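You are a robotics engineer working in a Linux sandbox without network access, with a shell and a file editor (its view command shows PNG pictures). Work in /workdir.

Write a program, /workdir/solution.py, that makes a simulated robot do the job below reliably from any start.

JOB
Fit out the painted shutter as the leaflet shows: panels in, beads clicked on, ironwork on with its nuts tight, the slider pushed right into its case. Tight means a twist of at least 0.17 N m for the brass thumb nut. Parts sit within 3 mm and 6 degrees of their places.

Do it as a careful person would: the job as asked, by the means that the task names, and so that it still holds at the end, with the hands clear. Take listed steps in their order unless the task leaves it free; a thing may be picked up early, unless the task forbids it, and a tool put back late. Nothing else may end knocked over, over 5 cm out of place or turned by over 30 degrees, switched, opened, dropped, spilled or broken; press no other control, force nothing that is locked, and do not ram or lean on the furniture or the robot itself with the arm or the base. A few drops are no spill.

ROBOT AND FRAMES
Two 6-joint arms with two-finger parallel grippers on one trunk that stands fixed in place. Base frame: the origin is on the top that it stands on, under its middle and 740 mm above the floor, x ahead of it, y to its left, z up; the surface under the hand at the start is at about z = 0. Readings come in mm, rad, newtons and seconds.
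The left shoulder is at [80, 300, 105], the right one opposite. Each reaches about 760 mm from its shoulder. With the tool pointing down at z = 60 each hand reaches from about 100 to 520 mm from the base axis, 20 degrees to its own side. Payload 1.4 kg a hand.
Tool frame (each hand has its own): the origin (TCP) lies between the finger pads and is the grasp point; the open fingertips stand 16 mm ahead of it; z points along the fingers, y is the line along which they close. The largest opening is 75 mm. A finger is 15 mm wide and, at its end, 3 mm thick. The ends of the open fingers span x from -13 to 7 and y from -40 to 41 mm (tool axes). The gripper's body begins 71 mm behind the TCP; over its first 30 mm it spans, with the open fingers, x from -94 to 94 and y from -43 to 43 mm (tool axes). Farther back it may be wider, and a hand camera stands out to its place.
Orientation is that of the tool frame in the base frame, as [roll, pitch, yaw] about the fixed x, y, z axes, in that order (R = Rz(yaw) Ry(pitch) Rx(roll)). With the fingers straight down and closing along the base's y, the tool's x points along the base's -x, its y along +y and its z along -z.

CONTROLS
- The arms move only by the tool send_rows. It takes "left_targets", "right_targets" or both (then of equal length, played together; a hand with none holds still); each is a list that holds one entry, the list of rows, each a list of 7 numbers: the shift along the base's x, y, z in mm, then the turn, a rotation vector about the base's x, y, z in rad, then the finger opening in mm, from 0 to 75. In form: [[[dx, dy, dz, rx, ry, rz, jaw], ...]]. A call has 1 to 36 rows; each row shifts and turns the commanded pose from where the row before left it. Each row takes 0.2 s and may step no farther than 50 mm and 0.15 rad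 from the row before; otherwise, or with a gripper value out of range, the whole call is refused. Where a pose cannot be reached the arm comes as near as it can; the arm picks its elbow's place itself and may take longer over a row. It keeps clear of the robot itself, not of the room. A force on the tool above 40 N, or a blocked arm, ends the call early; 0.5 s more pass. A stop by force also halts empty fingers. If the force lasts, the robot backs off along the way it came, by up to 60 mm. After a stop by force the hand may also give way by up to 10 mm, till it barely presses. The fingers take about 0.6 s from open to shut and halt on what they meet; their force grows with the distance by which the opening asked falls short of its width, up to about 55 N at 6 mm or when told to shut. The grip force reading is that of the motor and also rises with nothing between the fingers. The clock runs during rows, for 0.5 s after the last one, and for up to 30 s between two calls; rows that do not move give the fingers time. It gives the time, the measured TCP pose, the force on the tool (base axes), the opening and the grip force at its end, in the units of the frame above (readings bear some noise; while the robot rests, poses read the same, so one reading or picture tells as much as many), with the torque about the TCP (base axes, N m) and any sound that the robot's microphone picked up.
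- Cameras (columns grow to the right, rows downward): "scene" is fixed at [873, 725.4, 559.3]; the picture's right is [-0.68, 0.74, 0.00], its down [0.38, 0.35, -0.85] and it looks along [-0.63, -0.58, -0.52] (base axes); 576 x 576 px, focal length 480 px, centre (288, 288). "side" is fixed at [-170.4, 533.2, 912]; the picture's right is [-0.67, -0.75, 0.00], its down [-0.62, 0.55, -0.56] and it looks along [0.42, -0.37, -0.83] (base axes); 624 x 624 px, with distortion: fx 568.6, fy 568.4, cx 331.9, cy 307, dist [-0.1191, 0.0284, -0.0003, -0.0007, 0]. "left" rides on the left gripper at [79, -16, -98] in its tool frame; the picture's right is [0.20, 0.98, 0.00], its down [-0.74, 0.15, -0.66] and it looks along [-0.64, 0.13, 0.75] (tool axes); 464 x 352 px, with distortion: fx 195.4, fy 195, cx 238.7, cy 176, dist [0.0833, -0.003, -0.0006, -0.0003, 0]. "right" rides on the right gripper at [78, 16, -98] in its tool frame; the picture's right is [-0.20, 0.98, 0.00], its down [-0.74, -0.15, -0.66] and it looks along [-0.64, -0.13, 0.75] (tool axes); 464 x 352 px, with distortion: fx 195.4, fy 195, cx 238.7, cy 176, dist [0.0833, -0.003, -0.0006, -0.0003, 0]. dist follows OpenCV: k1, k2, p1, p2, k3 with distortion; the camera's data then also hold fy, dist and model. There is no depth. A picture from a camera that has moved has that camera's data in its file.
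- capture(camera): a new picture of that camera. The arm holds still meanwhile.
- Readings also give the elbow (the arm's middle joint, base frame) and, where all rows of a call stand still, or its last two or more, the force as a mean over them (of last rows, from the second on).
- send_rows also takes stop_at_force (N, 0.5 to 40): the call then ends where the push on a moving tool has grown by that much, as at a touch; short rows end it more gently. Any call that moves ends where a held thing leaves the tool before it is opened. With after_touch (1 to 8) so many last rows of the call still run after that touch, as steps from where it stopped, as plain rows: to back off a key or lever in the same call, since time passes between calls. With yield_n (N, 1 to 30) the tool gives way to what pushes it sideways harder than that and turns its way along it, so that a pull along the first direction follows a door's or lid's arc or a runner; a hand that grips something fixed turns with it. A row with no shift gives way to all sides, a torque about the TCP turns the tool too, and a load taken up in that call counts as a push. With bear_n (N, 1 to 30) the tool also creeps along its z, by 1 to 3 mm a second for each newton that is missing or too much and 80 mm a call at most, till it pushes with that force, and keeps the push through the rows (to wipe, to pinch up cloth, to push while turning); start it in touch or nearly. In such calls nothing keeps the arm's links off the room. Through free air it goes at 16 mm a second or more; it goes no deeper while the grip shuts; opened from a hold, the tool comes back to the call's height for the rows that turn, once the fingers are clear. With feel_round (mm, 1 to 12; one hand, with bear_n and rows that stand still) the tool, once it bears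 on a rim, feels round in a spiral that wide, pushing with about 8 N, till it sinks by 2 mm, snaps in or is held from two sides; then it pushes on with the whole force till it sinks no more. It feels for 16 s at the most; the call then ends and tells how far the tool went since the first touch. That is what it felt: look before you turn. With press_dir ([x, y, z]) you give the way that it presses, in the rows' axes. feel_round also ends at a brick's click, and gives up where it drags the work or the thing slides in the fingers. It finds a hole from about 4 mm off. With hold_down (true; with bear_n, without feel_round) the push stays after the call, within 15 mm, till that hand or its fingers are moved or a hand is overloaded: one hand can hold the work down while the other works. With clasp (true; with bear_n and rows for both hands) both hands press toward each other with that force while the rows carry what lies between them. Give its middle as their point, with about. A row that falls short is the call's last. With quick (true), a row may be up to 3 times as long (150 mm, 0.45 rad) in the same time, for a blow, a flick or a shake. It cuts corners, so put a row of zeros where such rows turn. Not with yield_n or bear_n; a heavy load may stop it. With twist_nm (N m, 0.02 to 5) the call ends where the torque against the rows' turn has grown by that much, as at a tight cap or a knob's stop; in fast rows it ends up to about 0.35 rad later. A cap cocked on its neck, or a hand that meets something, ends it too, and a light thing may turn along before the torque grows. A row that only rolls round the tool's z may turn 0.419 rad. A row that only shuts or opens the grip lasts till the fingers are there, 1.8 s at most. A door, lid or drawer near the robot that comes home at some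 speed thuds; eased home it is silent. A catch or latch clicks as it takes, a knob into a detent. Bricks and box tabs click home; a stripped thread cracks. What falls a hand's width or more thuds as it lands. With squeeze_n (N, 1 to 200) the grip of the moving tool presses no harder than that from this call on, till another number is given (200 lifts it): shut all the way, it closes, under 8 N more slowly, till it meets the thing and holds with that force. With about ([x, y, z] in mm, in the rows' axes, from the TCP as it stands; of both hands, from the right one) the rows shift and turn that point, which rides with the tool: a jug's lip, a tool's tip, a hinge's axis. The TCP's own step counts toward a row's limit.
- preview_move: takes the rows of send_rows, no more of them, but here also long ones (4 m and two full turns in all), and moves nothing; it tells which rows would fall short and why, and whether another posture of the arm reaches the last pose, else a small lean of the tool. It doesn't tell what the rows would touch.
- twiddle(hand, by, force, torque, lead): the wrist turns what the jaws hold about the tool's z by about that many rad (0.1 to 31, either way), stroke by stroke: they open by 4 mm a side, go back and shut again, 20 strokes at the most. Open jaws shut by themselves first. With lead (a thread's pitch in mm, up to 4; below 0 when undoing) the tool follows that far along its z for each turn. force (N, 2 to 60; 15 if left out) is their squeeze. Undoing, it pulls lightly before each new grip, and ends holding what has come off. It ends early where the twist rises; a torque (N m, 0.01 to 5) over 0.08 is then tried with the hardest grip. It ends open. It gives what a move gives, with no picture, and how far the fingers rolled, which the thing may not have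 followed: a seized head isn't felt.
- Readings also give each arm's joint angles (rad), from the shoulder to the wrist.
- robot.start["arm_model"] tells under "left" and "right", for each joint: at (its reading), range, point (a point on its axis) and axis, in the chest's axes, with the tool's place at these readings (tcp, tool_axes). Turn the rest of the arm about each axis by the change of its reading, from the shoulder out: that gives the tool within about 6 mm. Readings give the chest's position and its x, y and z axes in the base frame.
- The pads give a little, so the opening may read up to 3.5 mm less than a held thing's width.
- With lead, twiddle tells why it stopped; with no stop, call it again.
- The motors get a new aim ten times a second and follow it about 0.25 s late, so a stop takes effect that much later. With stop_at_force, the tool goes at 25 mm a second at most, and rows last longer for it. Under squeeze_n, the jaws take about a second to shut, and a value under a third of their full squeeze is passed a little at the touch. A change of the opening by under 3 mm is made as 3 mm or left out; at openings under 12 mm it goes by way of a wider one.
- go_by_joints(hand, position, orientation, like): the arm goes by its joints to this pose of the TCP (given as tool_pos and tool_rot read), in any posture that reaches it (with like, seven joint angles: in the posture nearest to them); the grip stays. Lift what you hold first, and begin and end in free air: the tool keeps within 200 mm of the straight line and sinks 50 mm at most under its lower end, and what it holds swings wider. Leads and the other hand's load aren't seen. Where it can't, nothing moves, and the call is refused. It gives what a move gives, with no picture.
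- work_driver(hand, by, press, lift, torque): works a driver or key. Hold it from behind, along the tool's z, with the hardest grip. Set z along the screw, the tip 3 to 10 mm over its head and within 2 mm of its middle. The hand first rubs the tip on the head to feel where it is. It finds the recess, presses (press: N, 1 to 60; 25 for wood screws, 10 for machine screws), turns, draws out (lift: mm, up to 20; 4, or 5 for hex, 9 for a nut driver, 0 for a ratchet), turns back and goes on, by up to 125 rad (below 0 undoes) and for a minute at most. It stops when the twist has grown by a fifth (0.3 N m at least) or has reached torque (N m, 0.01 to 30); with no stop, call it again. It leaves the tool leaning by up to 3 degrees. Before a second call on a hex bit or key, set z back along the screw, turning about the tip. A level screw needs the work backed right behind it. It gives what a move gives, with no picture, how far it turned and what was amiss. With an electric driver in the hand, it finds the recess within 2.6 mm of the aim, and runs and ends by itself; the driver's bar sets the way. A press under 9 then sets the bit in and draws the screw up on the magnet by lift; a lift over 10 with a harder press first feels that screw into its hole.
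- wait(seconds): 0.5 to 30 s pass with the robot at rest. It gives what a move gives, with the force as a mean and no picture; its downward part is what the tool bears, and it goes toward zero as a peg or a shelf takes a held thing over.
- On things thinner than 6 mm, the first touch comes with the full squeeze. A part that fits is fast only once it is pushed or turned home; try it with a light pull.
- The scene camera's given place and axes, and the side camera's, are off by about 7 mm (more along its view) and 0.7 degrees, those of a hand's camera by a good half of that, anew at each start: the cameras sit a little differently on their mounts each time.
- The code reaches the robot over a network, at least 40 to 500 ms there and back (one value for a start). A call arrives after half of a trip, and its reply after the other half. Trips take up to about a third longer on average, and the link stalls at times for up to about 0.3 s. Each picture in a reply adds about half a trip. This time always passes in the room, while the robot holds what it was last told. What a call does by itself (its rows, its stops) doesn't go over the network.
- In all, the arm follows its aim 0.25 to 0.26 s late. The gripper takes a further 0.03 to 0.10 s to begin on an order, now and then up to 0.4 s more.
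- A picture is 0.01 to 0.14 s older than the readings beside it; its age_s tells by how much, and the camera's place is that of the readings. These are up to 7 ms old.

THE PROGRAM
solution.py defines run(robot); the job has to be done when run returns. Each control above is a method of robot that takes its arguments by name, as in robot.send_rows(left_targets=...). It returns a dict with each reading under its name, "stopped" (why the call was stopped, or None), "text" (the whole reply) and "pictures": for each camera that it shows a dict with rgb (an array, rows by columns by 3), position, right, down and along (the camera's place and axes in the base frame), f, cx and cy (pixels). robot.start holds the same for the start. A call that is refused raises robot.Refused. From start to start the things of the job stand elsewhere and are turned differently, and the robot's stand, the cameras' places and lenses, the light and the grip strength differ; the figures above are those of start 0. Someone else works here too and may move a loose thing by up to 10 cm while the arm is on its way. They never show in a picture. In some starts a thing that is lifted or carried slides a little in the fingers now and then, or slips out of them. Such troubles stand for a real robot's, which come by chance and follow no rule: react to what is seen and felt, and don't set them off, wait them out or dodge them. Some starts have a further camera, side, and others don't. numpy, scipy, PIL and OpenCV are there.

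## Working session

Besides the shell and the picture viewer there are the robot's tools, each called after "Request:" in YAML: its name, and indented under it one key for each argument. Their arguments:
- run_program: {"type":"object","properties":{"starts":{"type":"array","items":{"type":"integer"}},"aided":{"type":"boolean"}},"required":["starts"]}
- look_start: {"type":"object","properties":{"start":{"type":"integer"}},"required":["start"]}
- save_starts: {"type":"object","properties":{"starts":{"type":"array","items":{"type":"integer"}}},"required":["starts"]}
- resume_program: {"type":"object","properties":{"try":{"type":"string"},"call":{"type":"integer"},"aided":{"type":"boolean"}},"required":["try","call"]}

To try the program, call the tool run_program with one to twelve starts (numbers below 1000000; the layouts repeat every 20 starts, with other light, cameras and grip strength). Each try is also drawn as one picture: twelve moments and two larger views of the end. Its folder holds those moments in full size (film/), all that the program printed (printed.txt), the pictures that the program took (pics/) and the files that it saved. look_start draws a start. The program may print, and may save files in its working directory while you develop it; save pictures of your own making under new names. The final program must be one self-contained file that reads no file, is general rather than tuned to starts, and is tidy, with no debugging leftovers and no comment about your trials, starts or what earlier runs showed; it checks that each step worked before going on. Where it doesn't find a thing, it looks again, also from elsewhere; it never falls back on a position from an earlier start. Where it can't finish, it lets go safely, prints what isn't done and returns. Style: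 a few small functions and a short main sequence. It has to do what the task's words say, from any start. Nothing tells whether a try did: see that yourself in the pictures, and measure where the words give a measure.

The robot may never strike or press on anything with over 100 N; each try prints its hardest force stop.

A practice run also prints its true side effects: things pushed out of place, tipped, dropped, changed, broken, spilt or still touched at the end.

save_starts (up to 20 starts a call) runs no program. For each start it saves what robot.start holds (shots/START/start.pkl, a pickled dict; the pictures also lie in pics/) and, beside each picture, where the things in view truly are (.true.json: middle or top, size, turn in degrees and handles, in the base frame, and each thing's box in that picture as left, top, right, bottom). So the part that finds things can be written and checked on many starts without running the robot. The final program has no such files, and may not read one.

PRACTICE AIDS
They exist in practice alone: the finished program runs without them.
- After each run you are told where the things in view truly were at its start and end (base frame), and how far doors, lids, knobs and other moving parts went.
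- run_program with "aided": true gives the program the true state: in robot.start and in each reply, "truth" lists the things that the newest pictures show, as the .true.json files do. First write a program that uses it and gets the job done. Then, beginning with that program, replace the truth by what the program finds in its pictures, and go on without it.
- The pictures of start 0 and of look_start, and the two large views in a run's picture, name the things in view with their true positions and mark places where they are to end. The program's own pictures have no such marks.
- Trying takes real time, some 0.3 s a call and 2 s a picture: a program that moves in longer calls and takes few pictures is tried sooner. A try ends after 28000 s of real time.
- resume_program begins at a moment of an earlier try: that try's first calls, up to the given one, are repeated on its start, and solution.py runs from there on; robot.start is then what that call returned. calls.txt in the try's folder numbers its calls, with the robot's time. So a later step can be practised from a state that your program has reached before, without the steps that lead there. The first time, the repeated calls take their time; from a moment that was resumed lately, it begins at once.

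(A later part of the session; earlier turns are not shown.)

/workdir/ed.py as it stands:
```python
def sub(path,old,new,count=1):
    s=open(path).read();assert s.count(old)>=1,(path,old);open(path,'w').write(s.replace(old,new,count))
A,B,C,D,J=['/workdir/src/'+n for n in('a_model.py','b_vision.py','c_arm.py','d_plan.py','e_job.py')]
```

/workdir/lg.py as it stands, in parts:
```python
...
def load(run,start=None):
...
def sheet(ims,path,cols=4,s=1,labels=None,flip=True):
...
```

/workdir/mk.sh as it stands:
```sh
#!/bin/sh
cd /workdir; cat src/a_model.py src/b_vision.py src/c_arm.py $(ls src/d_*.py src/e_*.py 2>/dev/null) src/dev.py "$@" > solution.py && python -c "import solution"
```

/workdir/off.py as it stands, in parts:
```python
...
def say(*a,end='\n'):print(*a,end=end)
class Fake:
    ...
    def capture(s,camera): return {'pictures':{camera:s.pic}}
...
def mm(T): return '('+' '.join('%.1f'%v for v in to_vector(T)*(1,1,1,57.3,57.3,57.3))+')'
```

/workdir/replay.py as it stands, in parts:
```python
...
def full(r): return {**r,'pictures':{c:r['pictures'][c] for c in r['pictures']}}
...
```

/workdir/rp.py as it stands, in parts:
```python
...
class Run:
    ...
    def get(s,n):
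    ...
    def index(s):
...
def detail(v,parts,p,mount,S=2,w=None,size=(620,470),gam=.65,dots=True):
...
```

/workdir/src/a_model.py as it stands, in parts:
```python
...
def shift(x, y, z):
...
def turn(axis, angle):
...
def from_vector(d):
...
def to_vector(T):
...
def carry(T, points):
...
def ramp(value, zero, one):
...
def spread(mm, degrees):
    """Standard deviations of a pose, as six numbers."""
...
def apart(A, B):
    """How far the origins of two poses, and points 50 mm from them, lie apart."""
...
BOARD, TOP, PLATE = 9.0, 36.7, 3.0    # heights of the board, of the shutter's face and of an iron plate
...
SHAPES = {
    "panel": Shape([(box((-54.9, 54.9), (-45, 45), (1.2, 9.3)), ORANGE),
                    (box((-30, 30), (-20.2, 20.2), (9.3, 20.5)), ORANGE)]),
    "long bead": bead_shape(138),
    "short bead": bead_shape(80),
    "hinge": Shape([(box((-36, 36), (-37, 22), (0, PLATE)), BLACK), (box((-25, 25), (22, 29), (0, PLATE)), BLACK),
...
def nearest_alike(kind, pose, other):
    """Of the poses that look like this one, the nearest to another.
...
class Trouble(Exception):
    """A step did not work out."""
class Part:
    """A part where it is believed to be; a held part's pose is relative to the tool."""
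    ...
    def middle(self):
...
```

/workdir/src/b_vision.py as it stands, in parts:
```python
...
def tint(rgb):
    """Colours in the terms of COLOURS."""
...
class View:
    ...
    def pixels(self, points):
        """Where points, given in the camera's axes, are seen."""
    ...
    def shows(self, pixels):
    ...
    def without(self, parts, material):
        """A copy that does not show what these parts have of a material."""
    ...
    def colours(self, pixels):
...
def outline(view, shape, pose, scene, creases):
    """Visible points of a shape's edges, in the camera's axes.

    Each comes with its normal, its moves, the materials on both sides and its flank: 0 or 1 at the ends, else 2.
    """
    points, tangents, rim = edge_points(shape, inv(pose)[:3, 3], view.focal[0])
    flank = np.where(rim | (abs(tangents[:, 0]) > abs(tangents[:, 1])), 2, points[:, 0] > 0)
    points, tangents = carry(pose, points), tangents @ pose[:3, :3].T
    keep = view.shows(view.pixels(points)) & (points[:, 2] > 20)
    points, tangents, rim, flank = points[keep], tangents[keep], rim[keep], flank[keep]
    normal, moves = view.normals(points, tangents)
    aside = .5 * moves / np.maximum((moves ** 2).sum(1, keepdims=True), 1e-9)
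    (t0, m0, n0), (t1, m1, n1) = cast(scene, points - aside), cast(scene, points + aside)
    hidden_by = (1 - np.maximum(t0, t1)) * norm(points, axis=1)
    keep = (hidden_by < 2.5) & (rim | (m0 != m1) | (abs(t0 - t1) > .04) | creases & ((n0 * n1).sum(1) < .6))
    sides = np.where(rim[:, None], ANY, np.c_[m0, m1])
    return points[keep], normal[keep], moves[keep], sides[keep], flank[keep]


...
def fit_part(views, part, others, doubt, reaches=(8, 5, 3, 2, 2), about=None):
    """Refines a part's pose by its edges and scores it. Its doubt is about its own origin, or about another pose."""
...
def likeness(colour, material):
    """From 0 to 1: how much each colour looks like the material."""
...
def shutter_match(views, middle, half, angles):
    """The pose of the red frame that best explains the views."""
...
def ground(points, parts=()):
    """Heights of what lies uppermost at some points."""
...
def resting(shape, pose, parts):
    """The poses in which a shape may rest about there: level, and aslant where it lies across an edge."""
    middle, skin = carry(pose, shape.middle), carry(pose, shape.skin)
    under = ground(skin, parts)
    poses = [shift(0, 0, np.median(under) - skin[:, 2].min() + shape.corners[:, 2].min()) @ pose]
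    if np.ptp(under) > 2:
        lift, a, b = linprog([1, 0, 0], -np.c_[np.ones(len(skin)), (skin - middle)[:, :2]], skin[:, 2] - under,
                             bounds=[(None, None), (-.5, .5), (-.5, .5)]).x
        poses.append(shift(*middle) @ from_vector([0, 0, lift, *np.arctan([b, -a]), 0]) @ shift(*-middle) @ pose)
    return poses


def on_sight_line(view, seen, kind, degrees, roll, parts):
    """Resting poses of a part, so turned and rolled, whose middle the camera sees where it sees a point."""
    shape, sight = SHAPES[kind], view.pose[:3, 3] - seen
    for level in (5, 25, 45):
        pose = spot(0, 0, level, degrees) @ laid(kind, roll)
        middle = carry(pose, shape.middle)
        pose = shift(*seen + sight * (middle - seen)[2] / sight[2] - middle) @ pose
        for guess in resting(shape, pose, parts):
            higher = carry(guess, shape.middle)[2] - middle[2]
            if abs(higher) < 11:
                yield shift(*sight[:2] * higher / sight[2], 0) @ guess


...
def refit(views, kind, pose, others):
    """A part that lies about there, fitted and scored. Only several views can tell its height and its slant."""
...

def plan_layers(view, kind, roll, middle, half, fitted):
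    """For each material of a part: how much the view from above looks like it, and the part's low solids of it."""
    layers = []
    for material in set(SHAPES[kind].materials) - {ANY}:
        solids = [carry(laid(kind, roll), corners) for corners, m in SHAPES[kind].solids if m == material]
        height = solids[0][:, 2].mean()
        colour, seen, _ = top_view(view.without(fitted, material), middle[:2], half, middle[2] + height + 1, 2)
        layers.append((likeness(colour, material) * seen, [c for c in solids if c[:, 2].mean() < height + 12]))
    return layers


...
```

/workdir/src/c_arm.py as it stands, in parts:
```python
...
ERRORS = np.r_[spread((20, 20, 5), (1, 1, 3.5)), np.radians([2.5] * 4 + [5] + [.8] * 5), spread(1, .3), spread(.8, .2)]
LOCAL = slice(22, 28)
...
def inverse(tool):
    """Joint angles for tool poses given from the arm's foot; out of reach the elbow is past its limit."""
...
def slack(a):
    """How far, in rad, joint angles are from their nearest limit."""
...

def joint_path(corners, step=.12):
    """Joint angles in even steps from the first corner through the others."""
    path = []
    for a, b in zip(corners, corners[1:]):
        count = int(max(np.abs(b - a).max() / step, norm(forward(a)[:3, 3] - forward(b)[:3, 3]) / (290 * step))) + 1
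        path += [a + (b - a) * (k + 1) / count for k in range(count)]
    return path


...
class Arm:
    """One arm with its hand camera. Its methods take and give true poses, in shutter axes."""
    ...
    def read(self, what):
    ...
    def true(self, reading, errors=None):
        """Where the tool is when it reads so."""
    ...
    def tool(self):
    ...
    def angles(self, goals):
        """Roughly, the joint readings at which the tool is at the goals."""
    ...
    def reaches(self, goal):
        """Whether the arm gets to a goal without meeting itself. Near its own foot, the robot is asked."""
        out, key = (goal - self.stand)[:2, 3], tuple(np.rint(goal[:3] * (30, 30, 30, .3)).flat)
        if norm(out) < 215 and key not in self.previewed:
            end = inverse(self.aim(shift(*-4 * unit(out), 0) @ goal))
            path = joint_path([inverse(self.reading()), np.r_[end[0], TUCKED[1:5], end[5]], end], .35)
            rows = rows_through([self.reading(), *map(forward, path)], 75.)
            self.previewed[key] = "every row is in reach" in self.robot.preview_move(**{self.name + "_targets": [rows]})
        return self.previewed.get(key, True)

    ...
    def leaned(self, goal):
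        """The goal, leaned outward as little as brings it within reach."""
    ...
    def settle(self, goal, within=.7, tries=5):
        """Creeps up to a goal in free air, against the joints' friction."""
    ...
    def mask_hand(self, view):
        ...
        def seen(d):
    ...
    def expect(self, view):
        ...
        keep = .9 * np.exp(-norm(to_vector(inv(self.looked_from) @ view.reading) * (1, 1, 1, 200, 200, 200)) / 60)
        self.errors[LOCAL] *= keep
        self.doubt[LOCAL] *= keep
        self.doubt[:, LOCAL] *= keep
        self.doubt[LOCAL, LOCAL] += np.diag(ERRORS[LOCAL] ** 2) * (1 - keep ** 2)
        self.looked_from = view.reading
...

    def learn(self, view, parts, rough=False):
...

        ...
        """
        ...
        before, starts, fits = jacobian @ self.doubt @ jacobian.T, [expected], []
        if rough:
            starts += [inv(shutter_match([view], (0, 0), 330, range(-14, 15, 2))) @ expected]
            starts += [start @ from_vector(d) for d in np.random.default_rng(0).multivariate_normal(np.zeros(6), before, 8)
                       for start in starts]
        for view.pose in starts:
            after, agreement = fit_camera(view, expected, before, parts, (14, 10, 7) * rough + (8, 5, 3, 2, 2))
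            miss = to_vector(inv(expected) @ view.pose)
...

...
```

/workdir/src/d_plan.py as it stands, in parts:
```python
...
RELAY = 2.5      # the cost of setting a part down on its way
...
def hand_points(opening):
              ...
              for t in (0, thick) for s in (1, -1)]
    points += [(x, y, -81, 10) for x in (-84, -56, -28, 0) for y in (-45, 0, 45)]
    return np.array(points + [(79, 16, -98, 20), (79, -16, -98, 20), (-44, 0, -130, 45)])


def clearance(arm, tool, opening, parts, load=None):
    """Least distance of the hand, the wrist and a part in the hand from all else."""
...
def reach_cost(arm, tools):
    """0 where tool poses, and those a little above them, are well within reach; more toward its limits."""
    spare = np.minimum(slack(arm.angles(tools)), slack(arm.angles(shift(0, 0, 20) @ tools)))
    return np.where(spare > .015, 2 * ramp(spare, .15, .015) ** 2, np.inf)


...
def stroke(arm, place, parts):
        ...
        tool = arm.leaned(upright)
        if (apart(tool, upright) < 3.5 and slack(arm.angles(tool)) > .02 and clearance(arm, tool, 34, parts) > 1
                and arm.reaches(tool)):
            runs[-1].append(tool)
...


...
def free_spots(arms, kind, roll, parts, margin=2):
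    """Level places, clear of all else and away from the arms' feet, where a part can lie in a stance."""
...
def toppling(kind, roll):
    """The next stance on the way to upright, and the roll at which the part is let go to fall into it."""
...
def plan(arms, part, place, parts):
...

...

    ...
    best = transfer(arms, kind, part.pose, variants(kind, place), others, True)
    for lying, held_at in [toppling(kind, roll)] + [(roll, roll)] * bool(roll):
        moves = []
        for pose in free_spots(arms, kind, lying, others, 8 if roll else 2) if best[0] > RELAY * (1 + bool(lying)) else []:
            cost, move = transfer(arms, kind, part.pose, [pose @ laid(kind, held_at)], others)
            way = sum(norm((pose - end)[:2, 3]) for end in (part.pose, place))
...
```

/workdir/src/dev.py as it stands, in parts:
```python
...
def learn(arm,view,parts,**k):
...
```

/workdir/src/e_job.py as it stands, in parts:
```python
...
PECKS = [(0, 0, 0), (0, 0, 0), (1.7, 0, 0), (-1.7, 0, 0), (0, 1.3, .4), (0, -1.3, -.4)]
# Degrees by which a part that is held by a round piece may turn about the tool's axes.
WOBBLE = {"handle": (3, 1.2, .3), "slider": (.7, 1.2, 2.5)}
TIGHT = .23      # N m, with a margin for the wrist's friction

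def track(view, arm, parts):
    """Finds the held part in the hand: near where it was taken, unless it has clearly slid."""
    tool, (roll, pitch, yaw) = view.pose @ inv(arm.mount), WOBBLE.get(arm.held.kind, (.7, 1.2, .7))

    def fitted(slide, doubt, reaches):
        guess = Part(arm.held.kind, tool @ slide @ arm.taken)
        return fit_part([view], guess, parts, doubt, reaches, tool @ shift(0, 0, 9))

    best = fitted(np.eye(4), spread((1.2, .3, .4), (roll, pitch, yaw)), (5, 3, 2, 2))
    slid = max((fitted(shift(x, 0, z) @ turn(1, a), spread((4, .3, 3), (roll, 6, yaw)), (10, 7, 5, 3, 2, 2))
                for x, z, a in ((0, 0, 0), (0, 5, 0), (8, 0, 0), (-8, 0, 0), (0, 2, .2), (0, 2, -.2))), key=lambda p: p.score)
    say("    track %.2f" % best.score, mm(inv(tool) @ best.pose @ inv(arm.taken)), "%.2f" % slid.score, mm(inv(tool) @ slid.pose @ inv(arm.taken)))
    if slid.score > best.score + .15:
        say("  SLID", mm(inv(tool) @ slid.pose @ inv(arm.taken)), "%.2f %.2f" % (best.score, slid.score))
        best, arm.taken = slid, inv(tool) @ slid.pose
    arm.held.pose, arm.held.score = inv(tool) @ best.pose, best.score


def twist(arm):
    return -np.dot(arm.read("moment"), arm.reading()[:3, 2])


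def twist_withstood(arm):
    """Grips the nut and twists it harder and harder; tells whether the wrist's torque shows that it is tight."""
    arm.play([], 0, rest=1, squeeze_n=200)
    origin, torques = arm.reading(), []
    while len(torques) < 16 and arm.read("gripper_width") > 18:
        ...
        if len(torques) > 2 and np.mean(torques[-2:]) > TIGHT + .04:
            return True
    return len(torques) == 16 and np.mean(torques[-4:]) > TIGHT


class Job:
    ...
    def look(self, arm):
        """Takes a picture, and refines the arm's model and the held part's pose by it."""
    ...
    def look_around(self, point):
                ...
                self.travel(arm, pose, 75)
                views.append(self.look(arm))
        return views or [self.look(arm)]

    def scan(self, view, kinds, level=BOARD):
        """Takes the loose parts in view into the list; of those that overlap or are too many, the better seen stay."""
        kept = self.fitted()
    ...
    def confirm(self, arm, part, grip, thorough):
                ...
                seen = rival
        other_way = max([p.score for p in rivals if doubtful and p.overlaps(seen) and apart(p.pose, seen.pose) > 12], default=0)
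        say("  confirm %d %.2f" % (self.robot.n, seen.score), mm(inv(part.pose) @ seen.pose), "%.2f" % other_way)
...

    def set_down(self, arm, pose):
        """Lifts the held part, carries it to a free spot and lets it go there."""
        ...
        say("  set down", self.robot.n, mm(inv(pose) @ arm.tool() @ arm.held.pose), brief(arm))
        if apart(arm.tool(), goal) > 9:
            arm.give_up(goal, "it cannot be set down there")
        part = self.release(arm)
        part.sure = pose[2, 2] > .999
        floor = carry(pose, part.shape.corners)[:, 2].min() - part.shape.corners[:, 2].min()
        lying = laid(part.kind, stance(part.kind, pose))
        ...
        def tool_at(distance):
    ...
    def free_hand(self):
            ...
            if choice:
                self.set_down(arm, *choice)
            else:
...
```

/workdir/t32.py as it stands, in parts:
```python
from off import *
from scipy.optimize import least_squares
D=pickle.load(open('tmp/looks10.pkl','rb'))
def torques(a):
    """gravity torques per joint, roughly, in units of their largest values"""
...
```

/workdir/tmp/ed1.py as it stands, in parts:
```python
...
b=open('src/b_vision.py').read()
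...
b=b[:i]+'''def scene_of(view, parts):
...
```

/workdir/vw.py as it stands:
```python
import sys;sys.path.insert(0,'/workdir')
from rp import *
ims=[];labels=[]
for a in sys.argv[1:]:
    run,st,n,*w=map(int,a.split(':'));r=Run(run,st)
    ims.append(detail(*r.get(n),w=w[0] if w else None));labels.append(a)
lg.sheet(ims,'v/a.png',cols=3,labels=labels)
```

```bash
cd /workdir && cp -r src tmp/src_run10 && python - <<'E'
from ed import *
# tracking
s=open(J).read();a=s.index('def track(');b=s.index('def twist(arm)')
s=s[:a]+'''def track(view, arm, parts):
    """Finds the held part in the hand: near where it was taken, unless it has clearly slid."""
    tool, (roll, yaw) = view.pose @ inv(arm.mount), WOBBLE.get(arm.held.kind, (.7, .7))

    def fitted(slides, doubt, reaches):
        guesses = [Part(arm.held.kind, tool @ shift(x, 0, z) @ turn(1, a) @ arm.taken) for x, z, a in slides]
        return [fit_part([view], guess, parts, doubt, reaches, tool @ shift(0, 0, 9)) for guess in guesses]

    def merit(part):
        moved = to_vector(inv(tool) @ part.pose @ inv(arm.taken))
        return part.score - .03 * norm(moved[:3]) - .5 * norm(moved[3:])

    fits = fitted([(0, 0, 0), (2.2, 0, 0), (-2.2, 0, 0), (0, 2.2, 0), (0, -2.2, 0)],
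                  spread((1.2, .3, .6), (roll, 1.5, yaw)), (5, 3, 2, 2))
    if max(fits, key=merit).score < .5:
        fits += fitted([(0, 0, 0), (0, 6, 0), (8, 0, 0), (-8, 0, 0), (0, 2, .2), (0, 2, -.2)],
                       spread((4, .3, 3), (roll, 6, yaw)), (10, 7, 5, 3, 2, 2))
    best = max(fits, key=merit)
    arm.held.pose, arm.held.score = inv(tool) @ best.pose, best.score
    say("    track %.2f %.2f" % (fits[0].score, best.score), mm(arm.held.pose @ inv(arm.taken)))
    if best.score > max(fits[0].score + .15, .4):
        say("  SLID", mm(arm.held.pose @ inv(arm.taken)), "%.2f %.2f" % (fits[0].score, best.score))
        arm.taken = arm.held.pose


'''+s[b:]
open(J,'w').write(s)
sub(J,'''may turn about the tool's axes.
WOBBLE = {"handle": (3, 1.2, .3), "slider": (.7, 1.2, 2.5)}''','''may turn about the tool's x and z.
WOBBLE = {"handle": (3, .3), "slider": (.7, 2.5)}''')
sub(J,'''            return True
    return len(torques) == 16''','''            return True
        if len(torques) == 4 and np.mean(torques[1:]) < .09:
            break
    return len(torques) == 16''')
sub(J,'''                self.look(arm)
                arm.settle(arm.leaned(tool_at(distance)), within, 4)
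''','''                self.look(arm)
                if arm.held.score < .25:
                    raise Trouble("it has turned in the fingers")
                arm.settle(arm.leaned(tool_at(distance)), within, 4)
''')
sub(J,'def set_down(self, arm, pose):','def set_down(self, arm, pose, within=9):')
sub(J,'if apart(arm.tool(), goal) > 9:','if apart(arm.tool(), goal) > within:')
sub(J,'''        part.sure = pose[2, 2] > .999
''','''        part.sure = pose[2, 2] > .999 and part.score > .4
''')
sub(J,'self.set_down(arm, *choice)','self.set_down(arm, *choice, 30)')
# planner
sub(D,'''    for lying, held_at in [toppling(kind, roll)] + [(roll, roll)] * bool(roll):
        moves = []
        for pose in free_spots(arms, kind, lying, others, 8 if roll else 2) if best[0] > RELAY * (1 + bool(lying)) else []:
''','''    for lying, held_at, enough in [(*toppling(kind, roll), RELAY)] + [(roll, roll, 20)] * bool(roll):
        moves = []
        for pose in free_spots(arms, kind, lying, others, 8 if roll else 2) if best[0] > enough else []:
''')
sub(D,'''    points += [(x, y, -81, 10) for x in (-84, -56, -28, 0) for y in (-45, 0, 45)]''','''    points += [(x, y, -83, 13) for x in np.linspace(opening / 3 - 108, 0, 4) for y in (-40, 0, 40)]''')
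sub(D,'''    spare = np.minimum(slack(arm.angles(tools)), slack(arm.angles(shift(0, 0, 20) @ tools)))
    return np.where(spare > .015, 2 * ramp(spare, .15, .015) ** 2, np.inf)''','''    there, above = arm.angles(tools), arm.angles(shift(0, 0, 20) @ tools)
    spare = np.minimum(slack(there), slack(above))
    return np.where(spare > .015, 2 * ramp(spare, .15, .015) ** 2 + 5 * stretch(above), np.inf)''')
sub(D,'''        if (apart(tool, upright) < 3.5 and slack(arm.angles(tool)) > .02 and clearance(arm, tool, 34, parts) > 1
                and arm.reaches(tool)):''','''        if (apart(tool, upright) < 3.5 and slack(arm.angles(tool)) > .02 and stretch(arm.angles(tool)) < .3
                and clearance(arm, tool, 34, parts) > 1 and arm.reaches(tool)):''')
sub(C,'''def joint_path(''','''def stretch(a):
    """From 0 to 1: how near the arm is to being straight, where its model no longer holds well."""
    return ramp(a[..., 2], -.55, -.95)


def joint_path(''')
sub(C,'''        self.errors[LOCAL] *= keep
''','''        noise = ERRORS[LOCAL] * (1 + 7 * stretch(inverse(view.reading)) * bool(self.held))
        fresh = np.diag(noise ** 2) + np.outer(self.errors[LOCAL], self.errors[LOCAL])
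        self.errors[LOCAL] *= keep
''')
sub(C,'np.diag(ERRORS[LOCAL] ** 2) * (1 - keep ** 2)','fresh * (1 - keep ** 2)')
sub(C,'''        if rough:
            starts += [inv(shutter_match([view], (0, 0), 330, range(-14, 15, 2))) @ expected]
''','''        if rough:
            starts += [inv(shutter_match([view], (0, 0), 330, range(-14, 15, 2))) @ expected]
        rough = rough or np.trace(self.doubt[LOCAL, LOCAL]) > 12
        if rough:
''')
sub(C,'(14, 10, 7) * rough','(14, 10, 7) * bool(rough)')
sub(C,'''Near its own foot, the robot is asked."""''','''Near the arms' feet, the robot is asked."""''')
sub(C,'if norm(out) < 215 and','if min(norm(out), norm(out + (0, 600 * self.side))) < 215 and')
sub(B,'np.median(under) - skin','np.sort(under)[len(under) // 2] - skin')
sub(B,'''    shape, sight = SHAPES[kind], view.pose[:3, 3] - seen
    for level in (5, 25, 45):''','''    shape, sight, poses = SHAPES[kind], view.pose[:3, 3] - seen, []
    for level in (BOARD, 0, 25, 45):''')
sub(B,'''            if abs(higher) < 11:
                yield shift(*sight[:2] * higher / sight[2], 0) @ guess
''','''            guess = shift(*sight[:2] * higher / sight[2], 0) @ guess
            if abs(higher) < 11 and all(apart(guess, other) > 2 for other in poses):
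                poses.append(guess)
    return poses
''')
sub(J,'apart(p.pose, seen.pose) > 12]','apart(p.pose, seen.pose) > 8]')
E
./mk.sh exp/e8.py; cat > t39.py <<'E'
"""replay of the arm filter: t39.py RUN START ARM FROM TO"""
from rp import *
run,st,name,n0,n1=int(sys.argv[1]),int(sys.argv[2]),sys.argv[3],int(sys.argv[4]),int(sys.argv[5])
r=Run(run,st);S=pickle.load(open(r.d+'/snaps.pkl','rb'));n0=max(k for k in S if k<=n0)
F=Fake(r.L[0][2]);arm=Arm(F,name,set());vars(arm).update([a for a in S[n0]['arms'] if a['name']==name][0])
for n in sorted(r.K):
    if n0<n<=n1 and r.K[n]['arm']==name:
        v0,parts,p,mount=r.get(n);F.pic=r.L[n][2]['pictures'][name];v=arm.capture();v.width=v0.width;arm.mask_hand(v)
        arm.held=p if mount is not None else None;t=time.time()
        a=arm.learn(v,parts+([Part(p.kind,arm.true(v.reading)@p.pose)] if arm.held else [p] if p else []))
        print(n,'H' if arm.held else '','%.2f>%.2f'%(r.K[n]['agreement'],a),((v.pose-v0.pose)@inv(arm.mount))[:3,3],'%.1fs'%(time.time()-t),end=' | ')
print()
E
python t39.py 10 18 left 389 470; python t39.py 10 17 left 410 510; python t39.py 10 1 left 200 260;  python t39.py 10 5 right 380 430
```

```text
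393  0.44>0.44 [-0.1  0.1  0.2] 0.3s | 395  0.55>0.56 [-0.7 -1.1 -0. ] 0.4s | 404 H 0.36>0.54 [-7.3 -7.  -6.1] 3.5s | 406 H 0.46>0.53 [ -9.  -10.4  -8.2] 3.4s | 411 H 0.48>0.59 [ -8.4 -10.2  -7.6] 3.5s | 422 H 0.36>0.52 [ -9.4 -10.   -8.2] 3.6s | 424 H 0.45>0.68 [-17.9  -5.7  -3.3] 1.4s | 429 H 0.44>0.70 [-16.6  -4.2  -2.8] 0.5s | 442 H 0.44>0.71 [-16.2  -3.5  -2.4] 0.5s | 444 H 0.49>0.80 [-17.1  -5.1  -3.3] 0.4s | 449 H 0.45>0.70 [-15.5  -4.2  -3.1] 0.5s | 466  0.41>0.65 [-18.4  -4.9  -3.4] 2.2s | 
418  0.41>0.40 [ 0.1  0.1 -0. ] 0.2s | 420  0.47>0.47 [0. 0. 0.] 0.2s | 429 H 0.30>0.43 [-5.1 -1.8 -1.8] 6.5s | 431 H 0.28>0.44 [-3.7 -1.7 -1.8] 7.0s | 433 H 0.31>0.40 [-2.7 -1.8 -1.6] 7.8s | 446 H 0.37>0.41 [-0.6 -0.7 -0.8] 8.0s | 448 H 0.40>0.46 [-2.3 -0.7 -0.8] 5.8s | 453 H 0.38>0.40 [-0.3 -0.2 -0.2] 5.7s | 464 H 0.29>0.36 [ 0.1 -1.2 -0.6] 5.6s | 467 H 0.34>0.40 [ 1.4 -1.7 -1.2] 7.0s | 470 H 0.37>0.38 [ 0.1 -0.5 -0.3] 0.6s | 482 H 0.39>0.42 [-0.3  0.1 -0.1] 5.5s | 485 H 0.34>0.40 [-0.1 -1.  -0.4] 5.9s | 490 H 0.38>0.41 [-0.4 -0.5 -0.3] 5.6s | 501 H 0.40>0.45 [-1.7 -0.2 -0.3] 6.1s | 504 H 0.37>0.42 [-0.8 -0.9 -0.5] 5.8s | 509 H 0.42>0.45 [ 0.  -0.  -0.1] 6.7s | 
218  0.69>0.69 [-0.1  0.   0. ] 0.2s | 220  0.56>0.56 [-0.1  0.  -0. ] 0.2s | 226 H 0.65>0.65 [ 0. -0. -0.] 0.5s | 228 H 0.65>0.66 [ 0.1  0.  -0. ] 0.7s | 232 H 0.63>0.66 [ 0.2 -0.1 -0.3] 0.7s | 246  0.69>0.71 [ 0.1 -0.1 -0.1] 0.4s | 
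353  0.73>0.72 [-0.1  0.  -0. ] 0.2s | 355  0.77>0.77 [-0. -0. -0.] 0.2s | 367 H 0.74>0.75 [ 0.  0. -0.] 0.4s | 370 H 0.72>0.72 [0. 0. 0.] 0.3s | 375 H 0.72>0.72 [-0.  0.  0.] 0.3s | 389  0.82>0.81 [-0. -0.  0.] 0.3s | 392  0.37>0.37 [ 0.1 -0.1 -0. ] 0.1s | 394  0.38>0.39 [ 0.1 -0.1 -0. ] 0.1s | 406 H 0.55>0.54 [-0.  0.  0.] 0.2s | 408 H 0.53>0.53 [-0. -0. -0.] 0.2s | 413 H 0.49>0.49 [ 0. -0. -0.] 0.2s | 425  0.59>0.58 [-0.  0.  0.] 0.2s | 
```

```bash
cd /workdir && awk '/^hinge/{p++} p==2' runs/010_start17/say.txt | sed -e 's/-0\.0\b/0/g; s/\b0\.0\b/0/g; s/  */ /g' | cut -c1-150 | head -22; python vw.py 10:17:420 10:17:433 10:17:433:200 10:17:446:200 10:18:395 10:18:411
```

```text
hinge 415 left tilt 40 cost 1.8 (185.8 435.3 9.0 0 0 67.6) -> (103.1 125.0 36.7 0 0 -90.0)
 confirm 418 0.77 (-0.2 1.4 -0.1 0 -0.1 0.3) 0.00
 confirm 420 0.78 (0.4 -0.5 0.2 0 -0.1 -0.3) 0.00
 at grip (0 -0.4 0.2 0.1 -0.1 0) width 15.0 (-0.6 0 -0.5 0 -0.4 0.3)
 track 0.70 (-0.5 -0.2 -0.1 0 -0.1 0) 0.70 (-0.3 -0.2 -0.4 -0.1 0 0)
 track 0.65 (-0.5 -0.1 0 0 -0.2 -0.1) 0.65 (-0.7 -0.1 0.3 0.1 -0.2 0)
 track 0.63 (-0.5 -0.1 0 -0.1 -0.2 -0.1) 0.62 (-0.7 -0.1 0.4 0 -0.3 -0.1)
 hover 437 (-0.8 -0.8 14.5 -0.3 0.2 -0.1)
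 in? 440 (6.7 0.2 1.4 -0.3 -2.5 -0.3) F[0.3 1.5 7.4] w14.6 stops so far: 1, the hardest at 40 N
 in? 441 (9.9 0.3 -0.4 1.2 -2.5 1.8) F[-0.2 2.1 5.2] w14.6 went since the first touch: [0.8, -1.4, -1.4] / stops so far: 1, the hardest at 40 N
 in? 443 (8.5 1.9 -0.9 0.9 -1.8 -1.8) F[ 3.2 -2.2 7.5] w14.6 stops so far: 1, the hardest at 40 N
 track 0.12 (-0.3 -0.1 0.2 -0.9 -0.1 0.5) 0.16 (-0.4 -0.1 2.8 0.1 -0.9 0.6)
 track 0.11 (0.2 -0.2 -0.1 0.2 -0.4 -0.3) 0.17 (-9.1 0.1 2.0 0 0.1 -0.4)
 track 0.17 (-0.5 -0.2 0.2 -0.9 -0.6 0.3) 0.22 (-12.7 -0.1 7.9 -0.5 -0.6 0.2)
 hover 455 (0.2 0.4 15.1 0.3 0.2 0)
 in? 458 (7.6 0.4 -0.2 -0.3 -2.9 -0.3) F[2.8 0.6 6.8] w14.6 stops so far: 1, the hardest at 40 N
 in? 459 (5.1 1.5 -3.4 -0.9 -5.4 1.1) F[ 2.2 -1. 8. ] w14.6 went since the first touch: [2.7, 3.4, -2.8] / stops so far: 1, the hardest at 40 N
 in? 461 (3.8 4.1 -3.3 1.2 -0.7 0.2) F[ 1.6 -0.2 8.7] w14.6 stops so far: 1, the hardest at 40 N
 track 0.07 (0.3 0 0.1 0.1 0.2 -0.4) 0.17 (-0.8 0.1 5.4 -0.3 0 0.5)
 track 0.08 (0.5 0 0.1 0.3 1.4 -0.2) 0.15 (-2.2 0.2 8.3 -1.1 -0.9 1.3)
 track 0.09 (0.9 -0.2 0.2 -0.1 1.0 -0.6) 0.17 (0.5 -0.2 -0.5 0 -8.3 0)
 hover 473 (-1.4 -0.1 14.4 -0.1 0.1 -0.4)
```

View /workdir/v/a.png

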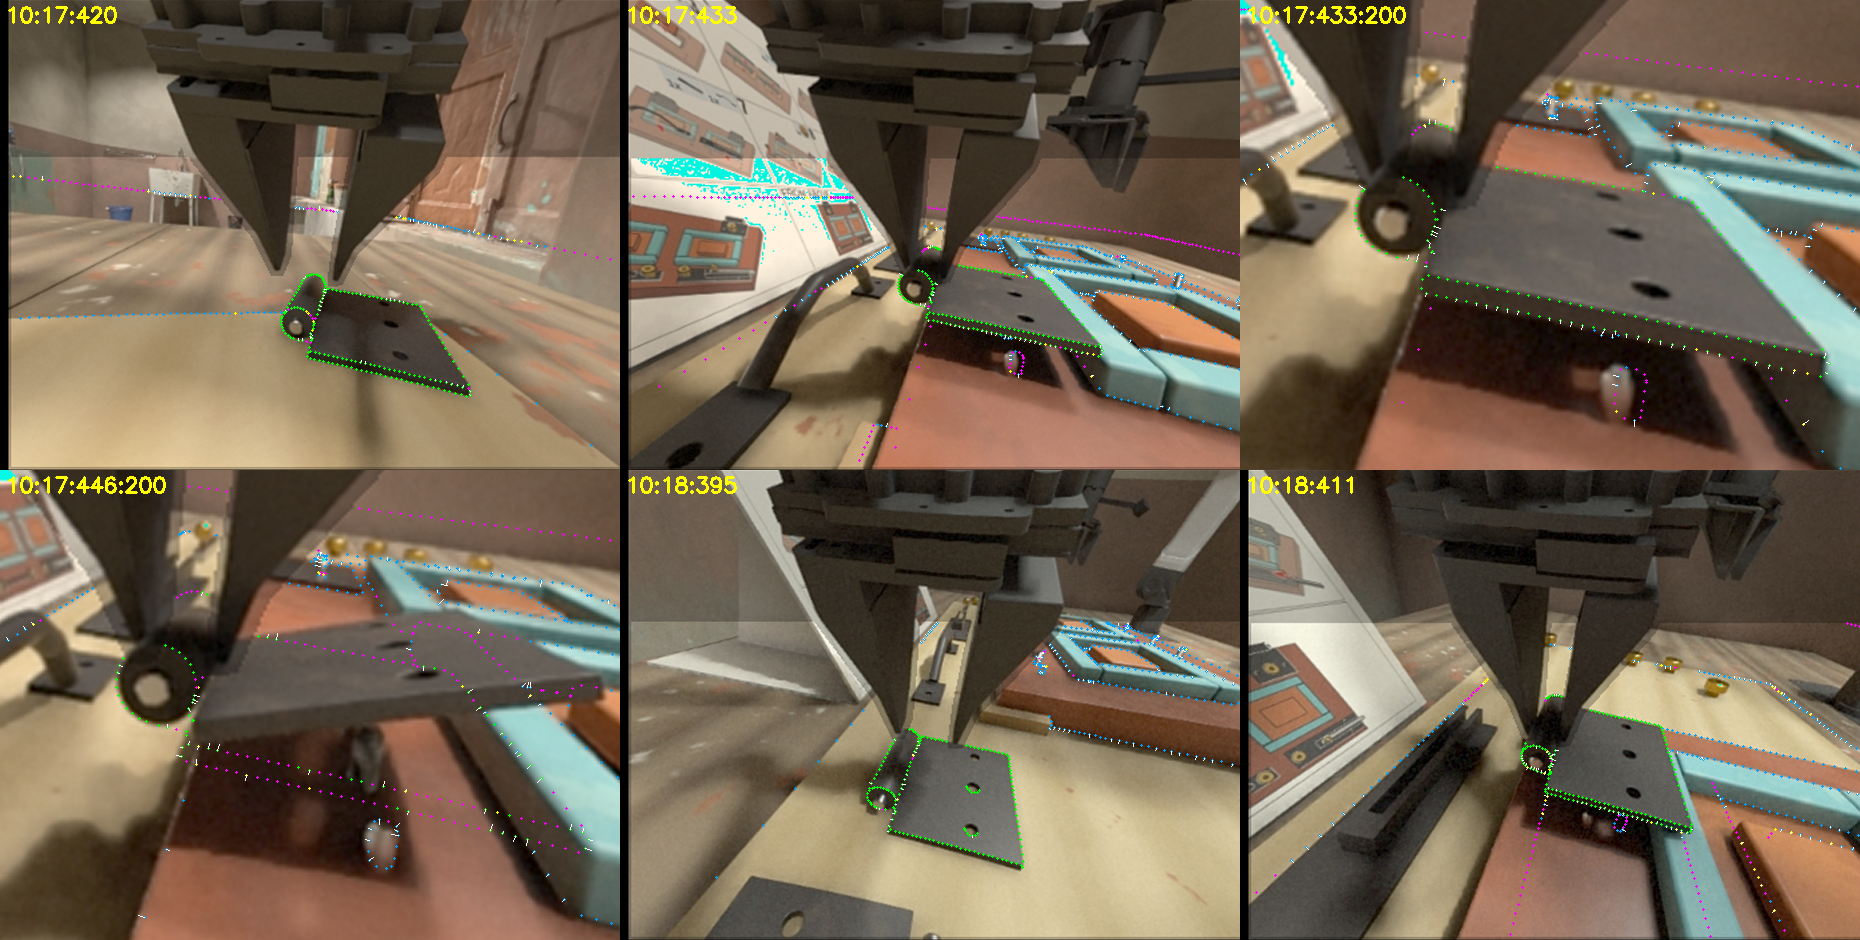

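```bash
cd /workdir && python - <<'E'
from ed import *
sub(B,"keep = view.shows(view.pixels(points)) & (points[:, 2] > 20)","keep = view.shows(view.pixels(points)) & (points[:, 2] > 20) & (norm(points, axis=1) < 680)")
sub(C,'''        if rough:
            starts += [inv(shutter_match([view], (0, 0), 330, range(-14, 15, 2))) @ expected]
        rough = rough or np.trace(self.doubt[LOCAL, LOCAL]) > 12
        if rough:
''','''        rough = bool(rough or self.held and np.trace(self.doubt[LOCAL, LOCAL]) > 12)
        if rough:
            starts += [inv(shutter_match([view], (0, 0), 330, range(-14, 15, 2))) @ expected]
''')
sub(C,'(14, 10, 7) * bool(rough)','(14, 10, 7) * rough')
E
python t39.py 10 18 left 389 470 & python t39.py 10 17 left 410 460; wait
```

```text
393  0.44>0.44 [0.  0.  0.2] 0.3s | 395  0.55>0.55 [-0.6 -1.1 -0.1] 0.7s | 404 H 0.36>0.70 [-13.6  -4.   -2.1] 1.5s | 406 H 0.46>0.74 [-16.4  -3.9  -2.5] 2.0s | 411 H 0.48>0.79 [-15.8  -4.1  -2.7] 1.2s | 422 H 0.36>0.72 [-17.7  -5.2  -3.4] 1.1s | 424 H 0.45>0.79 [-17.8  -5.3  -3.3] 1.2s | 429 H 0.44>0.70 [-16.6  -4.1  -2.8] 1.0s | 442 H 0.44>0.71 [-16.2  -3.5  -2.4] 1.2s | 444 H 0.49>0.80 [-17.1  -5.1  -3.3] 1.0s | 449 H 0.45>0.70 [-15.4  -4.2  -3.1] 1.0s | 466  0.41>0.33 [-8.4 -2.1 -1.7] 0.4s | 
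418  0.41>0.63 [ 0.3 -0.1 -0.2] 0.1s | 420  0.47>0.65 [ 0.3 -0.  -0.1] 0.1s | 429 H 0.30>0.55 [-4.2 -2.1 -2. ] 18.2s | 431 H 0.28>0.66 [-3.6 -1.7 -1.7] 0.8s | 433 H 0.31>0.63 [-2.7 -1.8 -1.6] 1.0s | 446 H 0.37>0.62 [-0.5 -0.7 -0.9] 1.0s | 448 H 0.40>0.65 [-2.3 -0.7 -0.8] 0.8s | 453 H 0.38>0.62 [-0.3 -0.1 -0.2] 12.6s | 
```

```bash
cd /workdir && python - <<'E'
from ed import *
sub(C,'''        noise = ERRORS[LOCAL] * (1 + 7 * stretch(inverse(view.reading)) * bool(self.held))
        fresh = np.diag(noise ** 2) + np.outer(self.errors[LOCAL], self.errors[LOCAL])
''','''        far, last = stretch(inverse(view.reading)), self.errors[LOCAL]
        fresh = np.diag(ERRORS[LOCAL] * (1 + 7 * far * bool(self.held))) ** 2 + far * np.outer(last, last)
''')
sub(C,'rough or self.held and np.trace','rough or np.trace')
sub(B,'''def plan_layers(''','''def tumbled(views, kind, point, others):
    """The part, at any slant near a point, that best fills the space which has its colour in all views."""
    shape, chance, size = SHAPES[kind], np.random.default_rng(0), np.array([80, 80, 30])
    material, corner = shape.materials[0], np.r_[point[:2] - 160, -2]
    cells = np.moveaxis(np.indices(size), 0, -1).reshape(-1, size[2], 3) * 4. + corner
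    votes = -3. * (cells[..., 2] < ground(cells[:, 0], others)[:, None] - 3)
    for view in views:
        pixels = view.pixels(carry(inv(view.pose), cells))
        votes += view.without(others, material).shows(pixels) * (2 * likeness(tint(view.colours(pixels)), material) - 1)
    body = np.unique(np.vstack([chance.dirichlet(np.full(len(corners), 1.5 / len(corners)), 900) @ corners
                                for corners, _ in shape.solids]) // 3, axis=0) * 3 + 1.5 - shape.middle
    body, odds = chance.choice(body, 120), np.exp(3 * votes.ravel())
    poses = np.c_[chance.choice(cells.reshape(-1, 3), 500, p=odds / odds.sum()), chance.normal(0, 1.7, (500, 3))]
    votes, scores = gaussian_filter(votes.reshape(size), .5), np.full(len(poses), -np.inf)
    for step in np.geomspace(1, .1, 150):
        tried = poses + step * chance.normal(0, spread(12, 25), poses.shape)
        points = Rotation.from_rotvec(tried[:, 3:]).as_matrix() @ body.T + (tried[:, :3] - corner)[..., None]
        score = map_coordinates(votes, np.moveaxis(points, 1, 0) / 4, order=1, cval=-3).mean(1)
        poses[score > scores], scores = tried[score > scores], np.maximum(score, scores)
    leads = []
    for pose in poses[np.argsort(-scores)[:150]]:
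        pose = from_vector(pose) @ shift(*-shape.middle)
        if len(leads) < 16 and all(apart(nearest_alike(kind, pose, lead), lead) > 14 for lead in leads):
            leads.append(pose)
    found = [fit_part(views, Part(kind, pose), others, spread(6, 15), (10, 8, 6, 4)) for pose in leads]
    return [refit(views, kind, part.pose, others) for part in found]


def plan_layers(''')
sub(A,"from scipy.optimize","from scipy.ndimage import gaussian_filter, map_coordinates\nfrom scipy.optimize")
E
grep -n "locate" runs/010_start*/say.txt runs/009_start*/say.txt| grep -v " nut " | sed -e 's/-0\.0\b/0/g; s/\b0\.0\b/0/g; s/  */ /g; s/runs.0//; s/.say.txt:[0-9]*: locate//; s/_start/ /' | cut -c1-110 | awk '$3<0.7' | head -60
```

```text
10 10 0.58 1368 slider 3 0.58 0.16 0.16 0.58 (89.9 -257.7 13.5 0.1 -117.5 -136.2)
10 10 0.59 1404 slider 3 0.58 0.03 0.20 0.59 (89.4 -223.8 13.4 82.3 0.2 -0.2)
10 10 0.65 1438 slider 3 0.65 0.07 0.16 0.65 (90.0 -263.8 13.5 82.5 -0.3 -0.4)
10 10 0.64 1460 slider 3 0.64 0.11 0.22 0.64 (87.6 -282.1 8.8 0.3 0.5 134.1)
10 16 0.68 64 panel 3 0.63 0.64 0.63 (30.9 487.4 15.2 114.0 135.2 -6.3)
10 16 0.67 71 panel 3 0.62 0.62 0.59 0.62 (31.0 487.6 14.4 114.0 135.1 -5.7)
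10 16 0.68 78 panel 3 0.63 0.63 0.10 0.63 (31.0 487.6 14.5 114.0 134.9 -5.8)
10 16 0.68 85 panel 3 0.63 0.12 0.44 0.63 (31.0 487.7 14.2 114.0 134.9 -5.5)
10 16 0.64 92 panel 3 0.60 0.60 0.60 0.60 (30.9 487.7 14.2 114.0 135.0 -5.3)
10 16 0.57 99 panel 3 0.57 0.57 0.54 0.57 (30.8 486.8 3.9 -3.5 4.0 99.5)
10 16 0.69 252 short bead 3 0.69 0.69 0.69 (-173.0 203.2 4.6 -4.6 -8.0 54.7)
10 17 0.59 73 panel 3 0.59 0.34 0.58 (43.3 475.6 5.1 -5.0 3.5 67.4)
10 17 0.43 525 hinge 3 0.43 0.21 0.36 0.15 (196.7 -55.2 11.8 1.1 0.5 180.0)
10 17 0.52 534 hinge 3 0.38 0.39 0.31 0.52 (199.6 -57.2 10.1 -4.8 0.9 179.6)
10 17 0.52 543 hinge 3 0.28 0.30 0.27 0.52 (203.8 -57.4 7.9 -0.4 -0.9 179.2)
10 17 0.49 554 hinge 3 0.26 0.25 0.26 0.49 (203.6 -57.3 8.4 -0.8 -0.6 179.2)
10 17 0.51 563 hinge 3 0.31 0.23 0.27 0.51 (203.5 -57.4 8.4 -0.7 0 179.0)
10 17 0.48 574 hinge 3 0.26 0.28 0.26 0.48 (203.4 -57.4 8.7 -0.7 0 179.2)
10 17 0.48 583 hinge 3 0.28 0.27 0.32 0.48 (203.6 -57.6 8.5 -0.4 0.5 178.9)
10 17 0.49 594 hinge 3 0.25 0.26 0.26 0.49 (203.8 -57.4 8.3 -0.5 -0.3 179.1)
10 17 0.50 603 hinge 3 0.25 0.24 0.26 0.50 (203.6 -57.7 8.6 -0.3 0.9 178.7)
10 17 0.52 612 hinge 3 0.30 0.28 0.26 0.52 (203.8 -57.5 8.2 -0.5 -0.4 179.1)
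10 17 0.51 623 hinge 3 0.28 0.28 0.30 0.51 (203.8 -57.4 8.3 -0.6 -0.3 179.2)
10 17 0.51 632 hinge 3 0.26 0.27 0.34 0.51 (203.6 -57.7 8.4 -0.6 0.4 178.8)
10 17 0.51 641 hinge 3 0.23 0.25 0.30 0.51 (203.8 -57.5 8.2 -0.7 -0.4 178.9)
10 17 0.50 650 hinge 3 0.28 0.25 0.23 0.50 (203.6 -57.4 8.3 -0.8 -0.2 179.2)
10 17 0.51 659 hinge 3 0.29 0.28 0.27 0.51 (204.0 -57.5 8.1 0 0.5 179.2)
10 17 0.50 678 hinge 3 0.26 0.24 0.26 0.50 (203.9 -57.4 8.0 -0.5 -0.8 179.2)
10 17 0.49 687 hinge 3 0.26 0.28 0.21 0.49 (203.8 -57.7 8.3 -0.4 0.5 178.7)
10 17 0.50 696 hinge 3 0.28 0.22 0.20 0.50 (203.6 -57.4 8.4 -0.8 0.1 179.1)
10 17 0.50 705 hinge 3 0.25 0.23 0.22 0.50 (203.8 -57.6 8.2 -0.4 -0.2 178.8)
10 17 0.49 714 hinge 3 0.23 0.29 0.21 0.49 (203.9 -57.4 8.1 -0.7 -0.4 179.1)
10 17 0.52 723 hinge 3 0.31 0.31 0.20 0.52 (203.4 -57.5 8.4 -0.9 0.1 179.3)
10 17 0.50 732 hinge 3 0.24 0.22 0.27 0.50 (204.0 -57.6 8.2 -0.2 0.1 178.9)
10 17 0.49 743 hinge 3 0.25 0.29 0.23 0.49 (203.2 -57.5 8.8 -0.8 0.9 179.0)
10 18 0.34 480 hinge 3 0.34 0.28 0.29 0.33 (94.4 -123.6 42.4 -13.4 7.4 -92.3)
10 18 0.38 541 hinge 3 0.31 0.36 0.38 0.17 (175.6 -108.9 12.2 -1.8 1.7 -178.9)
10 18 0.35 551 hinge 3 0.35 0.31 0.32 0.34 (176.0 -119.0 10.3 -0.3 -1.4 -0.4)
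10 18 0.18 585 hinge 2 0.12 0.11 0.09 0.18 (-265.2 121.3 -1.1 -1.9 -1.1 -177.5)
10 18 0.16 619 hinge 2 0.12 0.13 0.07 0.16 (-264.4 120.1 -0.6 1.1 1.1 -91.5)
10 18 0.16 655 hinge 2 0.10 0.09 0.08 0.16 (-265.6 120.1 -1.5 1.1 0.8 1.4)
10 18 0.18 690 hinge 2 0.12 0.08 0.11 0.18 (-265.2 120.0 -1.2 -3.0 -0.9 -178.3)
10 18 0.16 727 hinge 2 0.11 0.09 0.10 0.16 (-265.4 116.8 -1.3 2.0 0.9 -93.3)
10 18 0.42 749 hinge 3 0.42 0.40 0.42 0.27 (163.7 -146.3 18.7 2.2 1.8 -179.1)
10 18 0.35 762 hinge 3 0.35 0.34 0.34 0.32 (176.8 -127.8 20.3 -18.1 0.2 177.6)
10 18 0.16 777 hinge 2 0.14 0.11 0.09 0.16 (-265.6 120.9 -1.3 -2.8 -0.8 -177.3)
10 18 0.33 798 hinge 3 0.30 0.32 0.33 0.30 (163.5 -91.6 11.8 -1.4 1.1 -89.9)
10 18 0.17 811 hinge 2 0.15 0.14 0.12 0.17 (-265.4 120.8 -0.8 1.0 1.0 0.2)
10 18 0.16 845 hinge 2 0.12 0.09 0.12 0.16 (-265.5 120.9 -0.6 0.3 1.2 0)
10 18 0.22 880 hinge 2 0.15 0.09 0.09 0.22 (-264.6 119.3 -0.2 1.1 1.3 -91.0)
10 18 0.46 891 case 3 0.39 0.45 0.36 0.46 (186.1 -103.9 9.1 -0.1 0.5 -90.0)
10 18 0.47 900 case 3 0.38 0.46 0.31 0.47 (185.9 -104.1 9.3 0.1 0.3 -89.9)
```

```bash
cd /workdir && cat > t40.py <<'E'
"""tumbled on logged locates: run:start:n:kind ..."""
from rp import *
def views_at(r,n):
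    ns=[k for k in sorted(r.K) if k<=n and r.K[k]['part'] and np.allclose(r.K[k]['part'][1],r.K[n]['part'][1])][-3:]
    G=[r.get(k) for k in ns];return [g[0] for g in G],G[-1][1],G[-1][2],ns
if __name__=='__main__':
  ims=[];labels=[]
  for a in sys.argv[1:]:
    run,st,n,*xy=map(int,a.split(':'));r=Run(run,st);views,parts,p,ns=views_at(r,n);t=time.time()
    F=tumbled(views,p.kind,np.array(xy,float) if xy else p.middle(),parts);b=max(F,key=lambda q:q.score)
    print(a,p.kind,'%.2f'%p.score,'%.1fs'%(time.time()-t),' '.join('%.2f'%q.score for q in F),mm(b.pose))
    for v,k in zip(views,ns):ims.append(detail(v,parts,b,None,w=220,size=(400,300)));labels.append('%d:%d'%(st,k))
  lg.sheet(ims,'v/a.png',cols=3,labels=labels)
E
python t40.py 10:18:480:103:-125 10:17:525:103:125 10:18:541:103:-125 10:16:64
```

```text
10:18:480:103:-125 hinge 0.34 4.6s 0.39 0.31 0.08 0.21 0.22 0.14 0.16 0.23 0.17 0.25 0.10 0.28 (92.8 -127.7 50.2 14.2 15.2 86.5)
10:17:525:103:125 hinge 0.43 3.1s 0.17 0.00 0.00 0.00 0.00 0.00 0.00 0.00 0.00 0.00 0.00 0.00 0.00 0.00 0.00 0.14 (161.9 13.5 29.1 -31.0 38.6 -44.8)
10:18:541:103:-125 hinge 0.38 6.9s 0.27 0.40 0.33 0.26 0.24 0.28 0.30 0.36 0.26 0.30 0.30 0.36 0.26 0.38 0.31 0.31 (128.5 -118.8 39.7 37.3 24.1 108.3)
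10:16:64 panel 0.68 2.7s 0.63 0.68 0.18 0.63 0.25 0.68 0.19 (31.0 487.6 14.9 134.5 -113.4 4.8)
```

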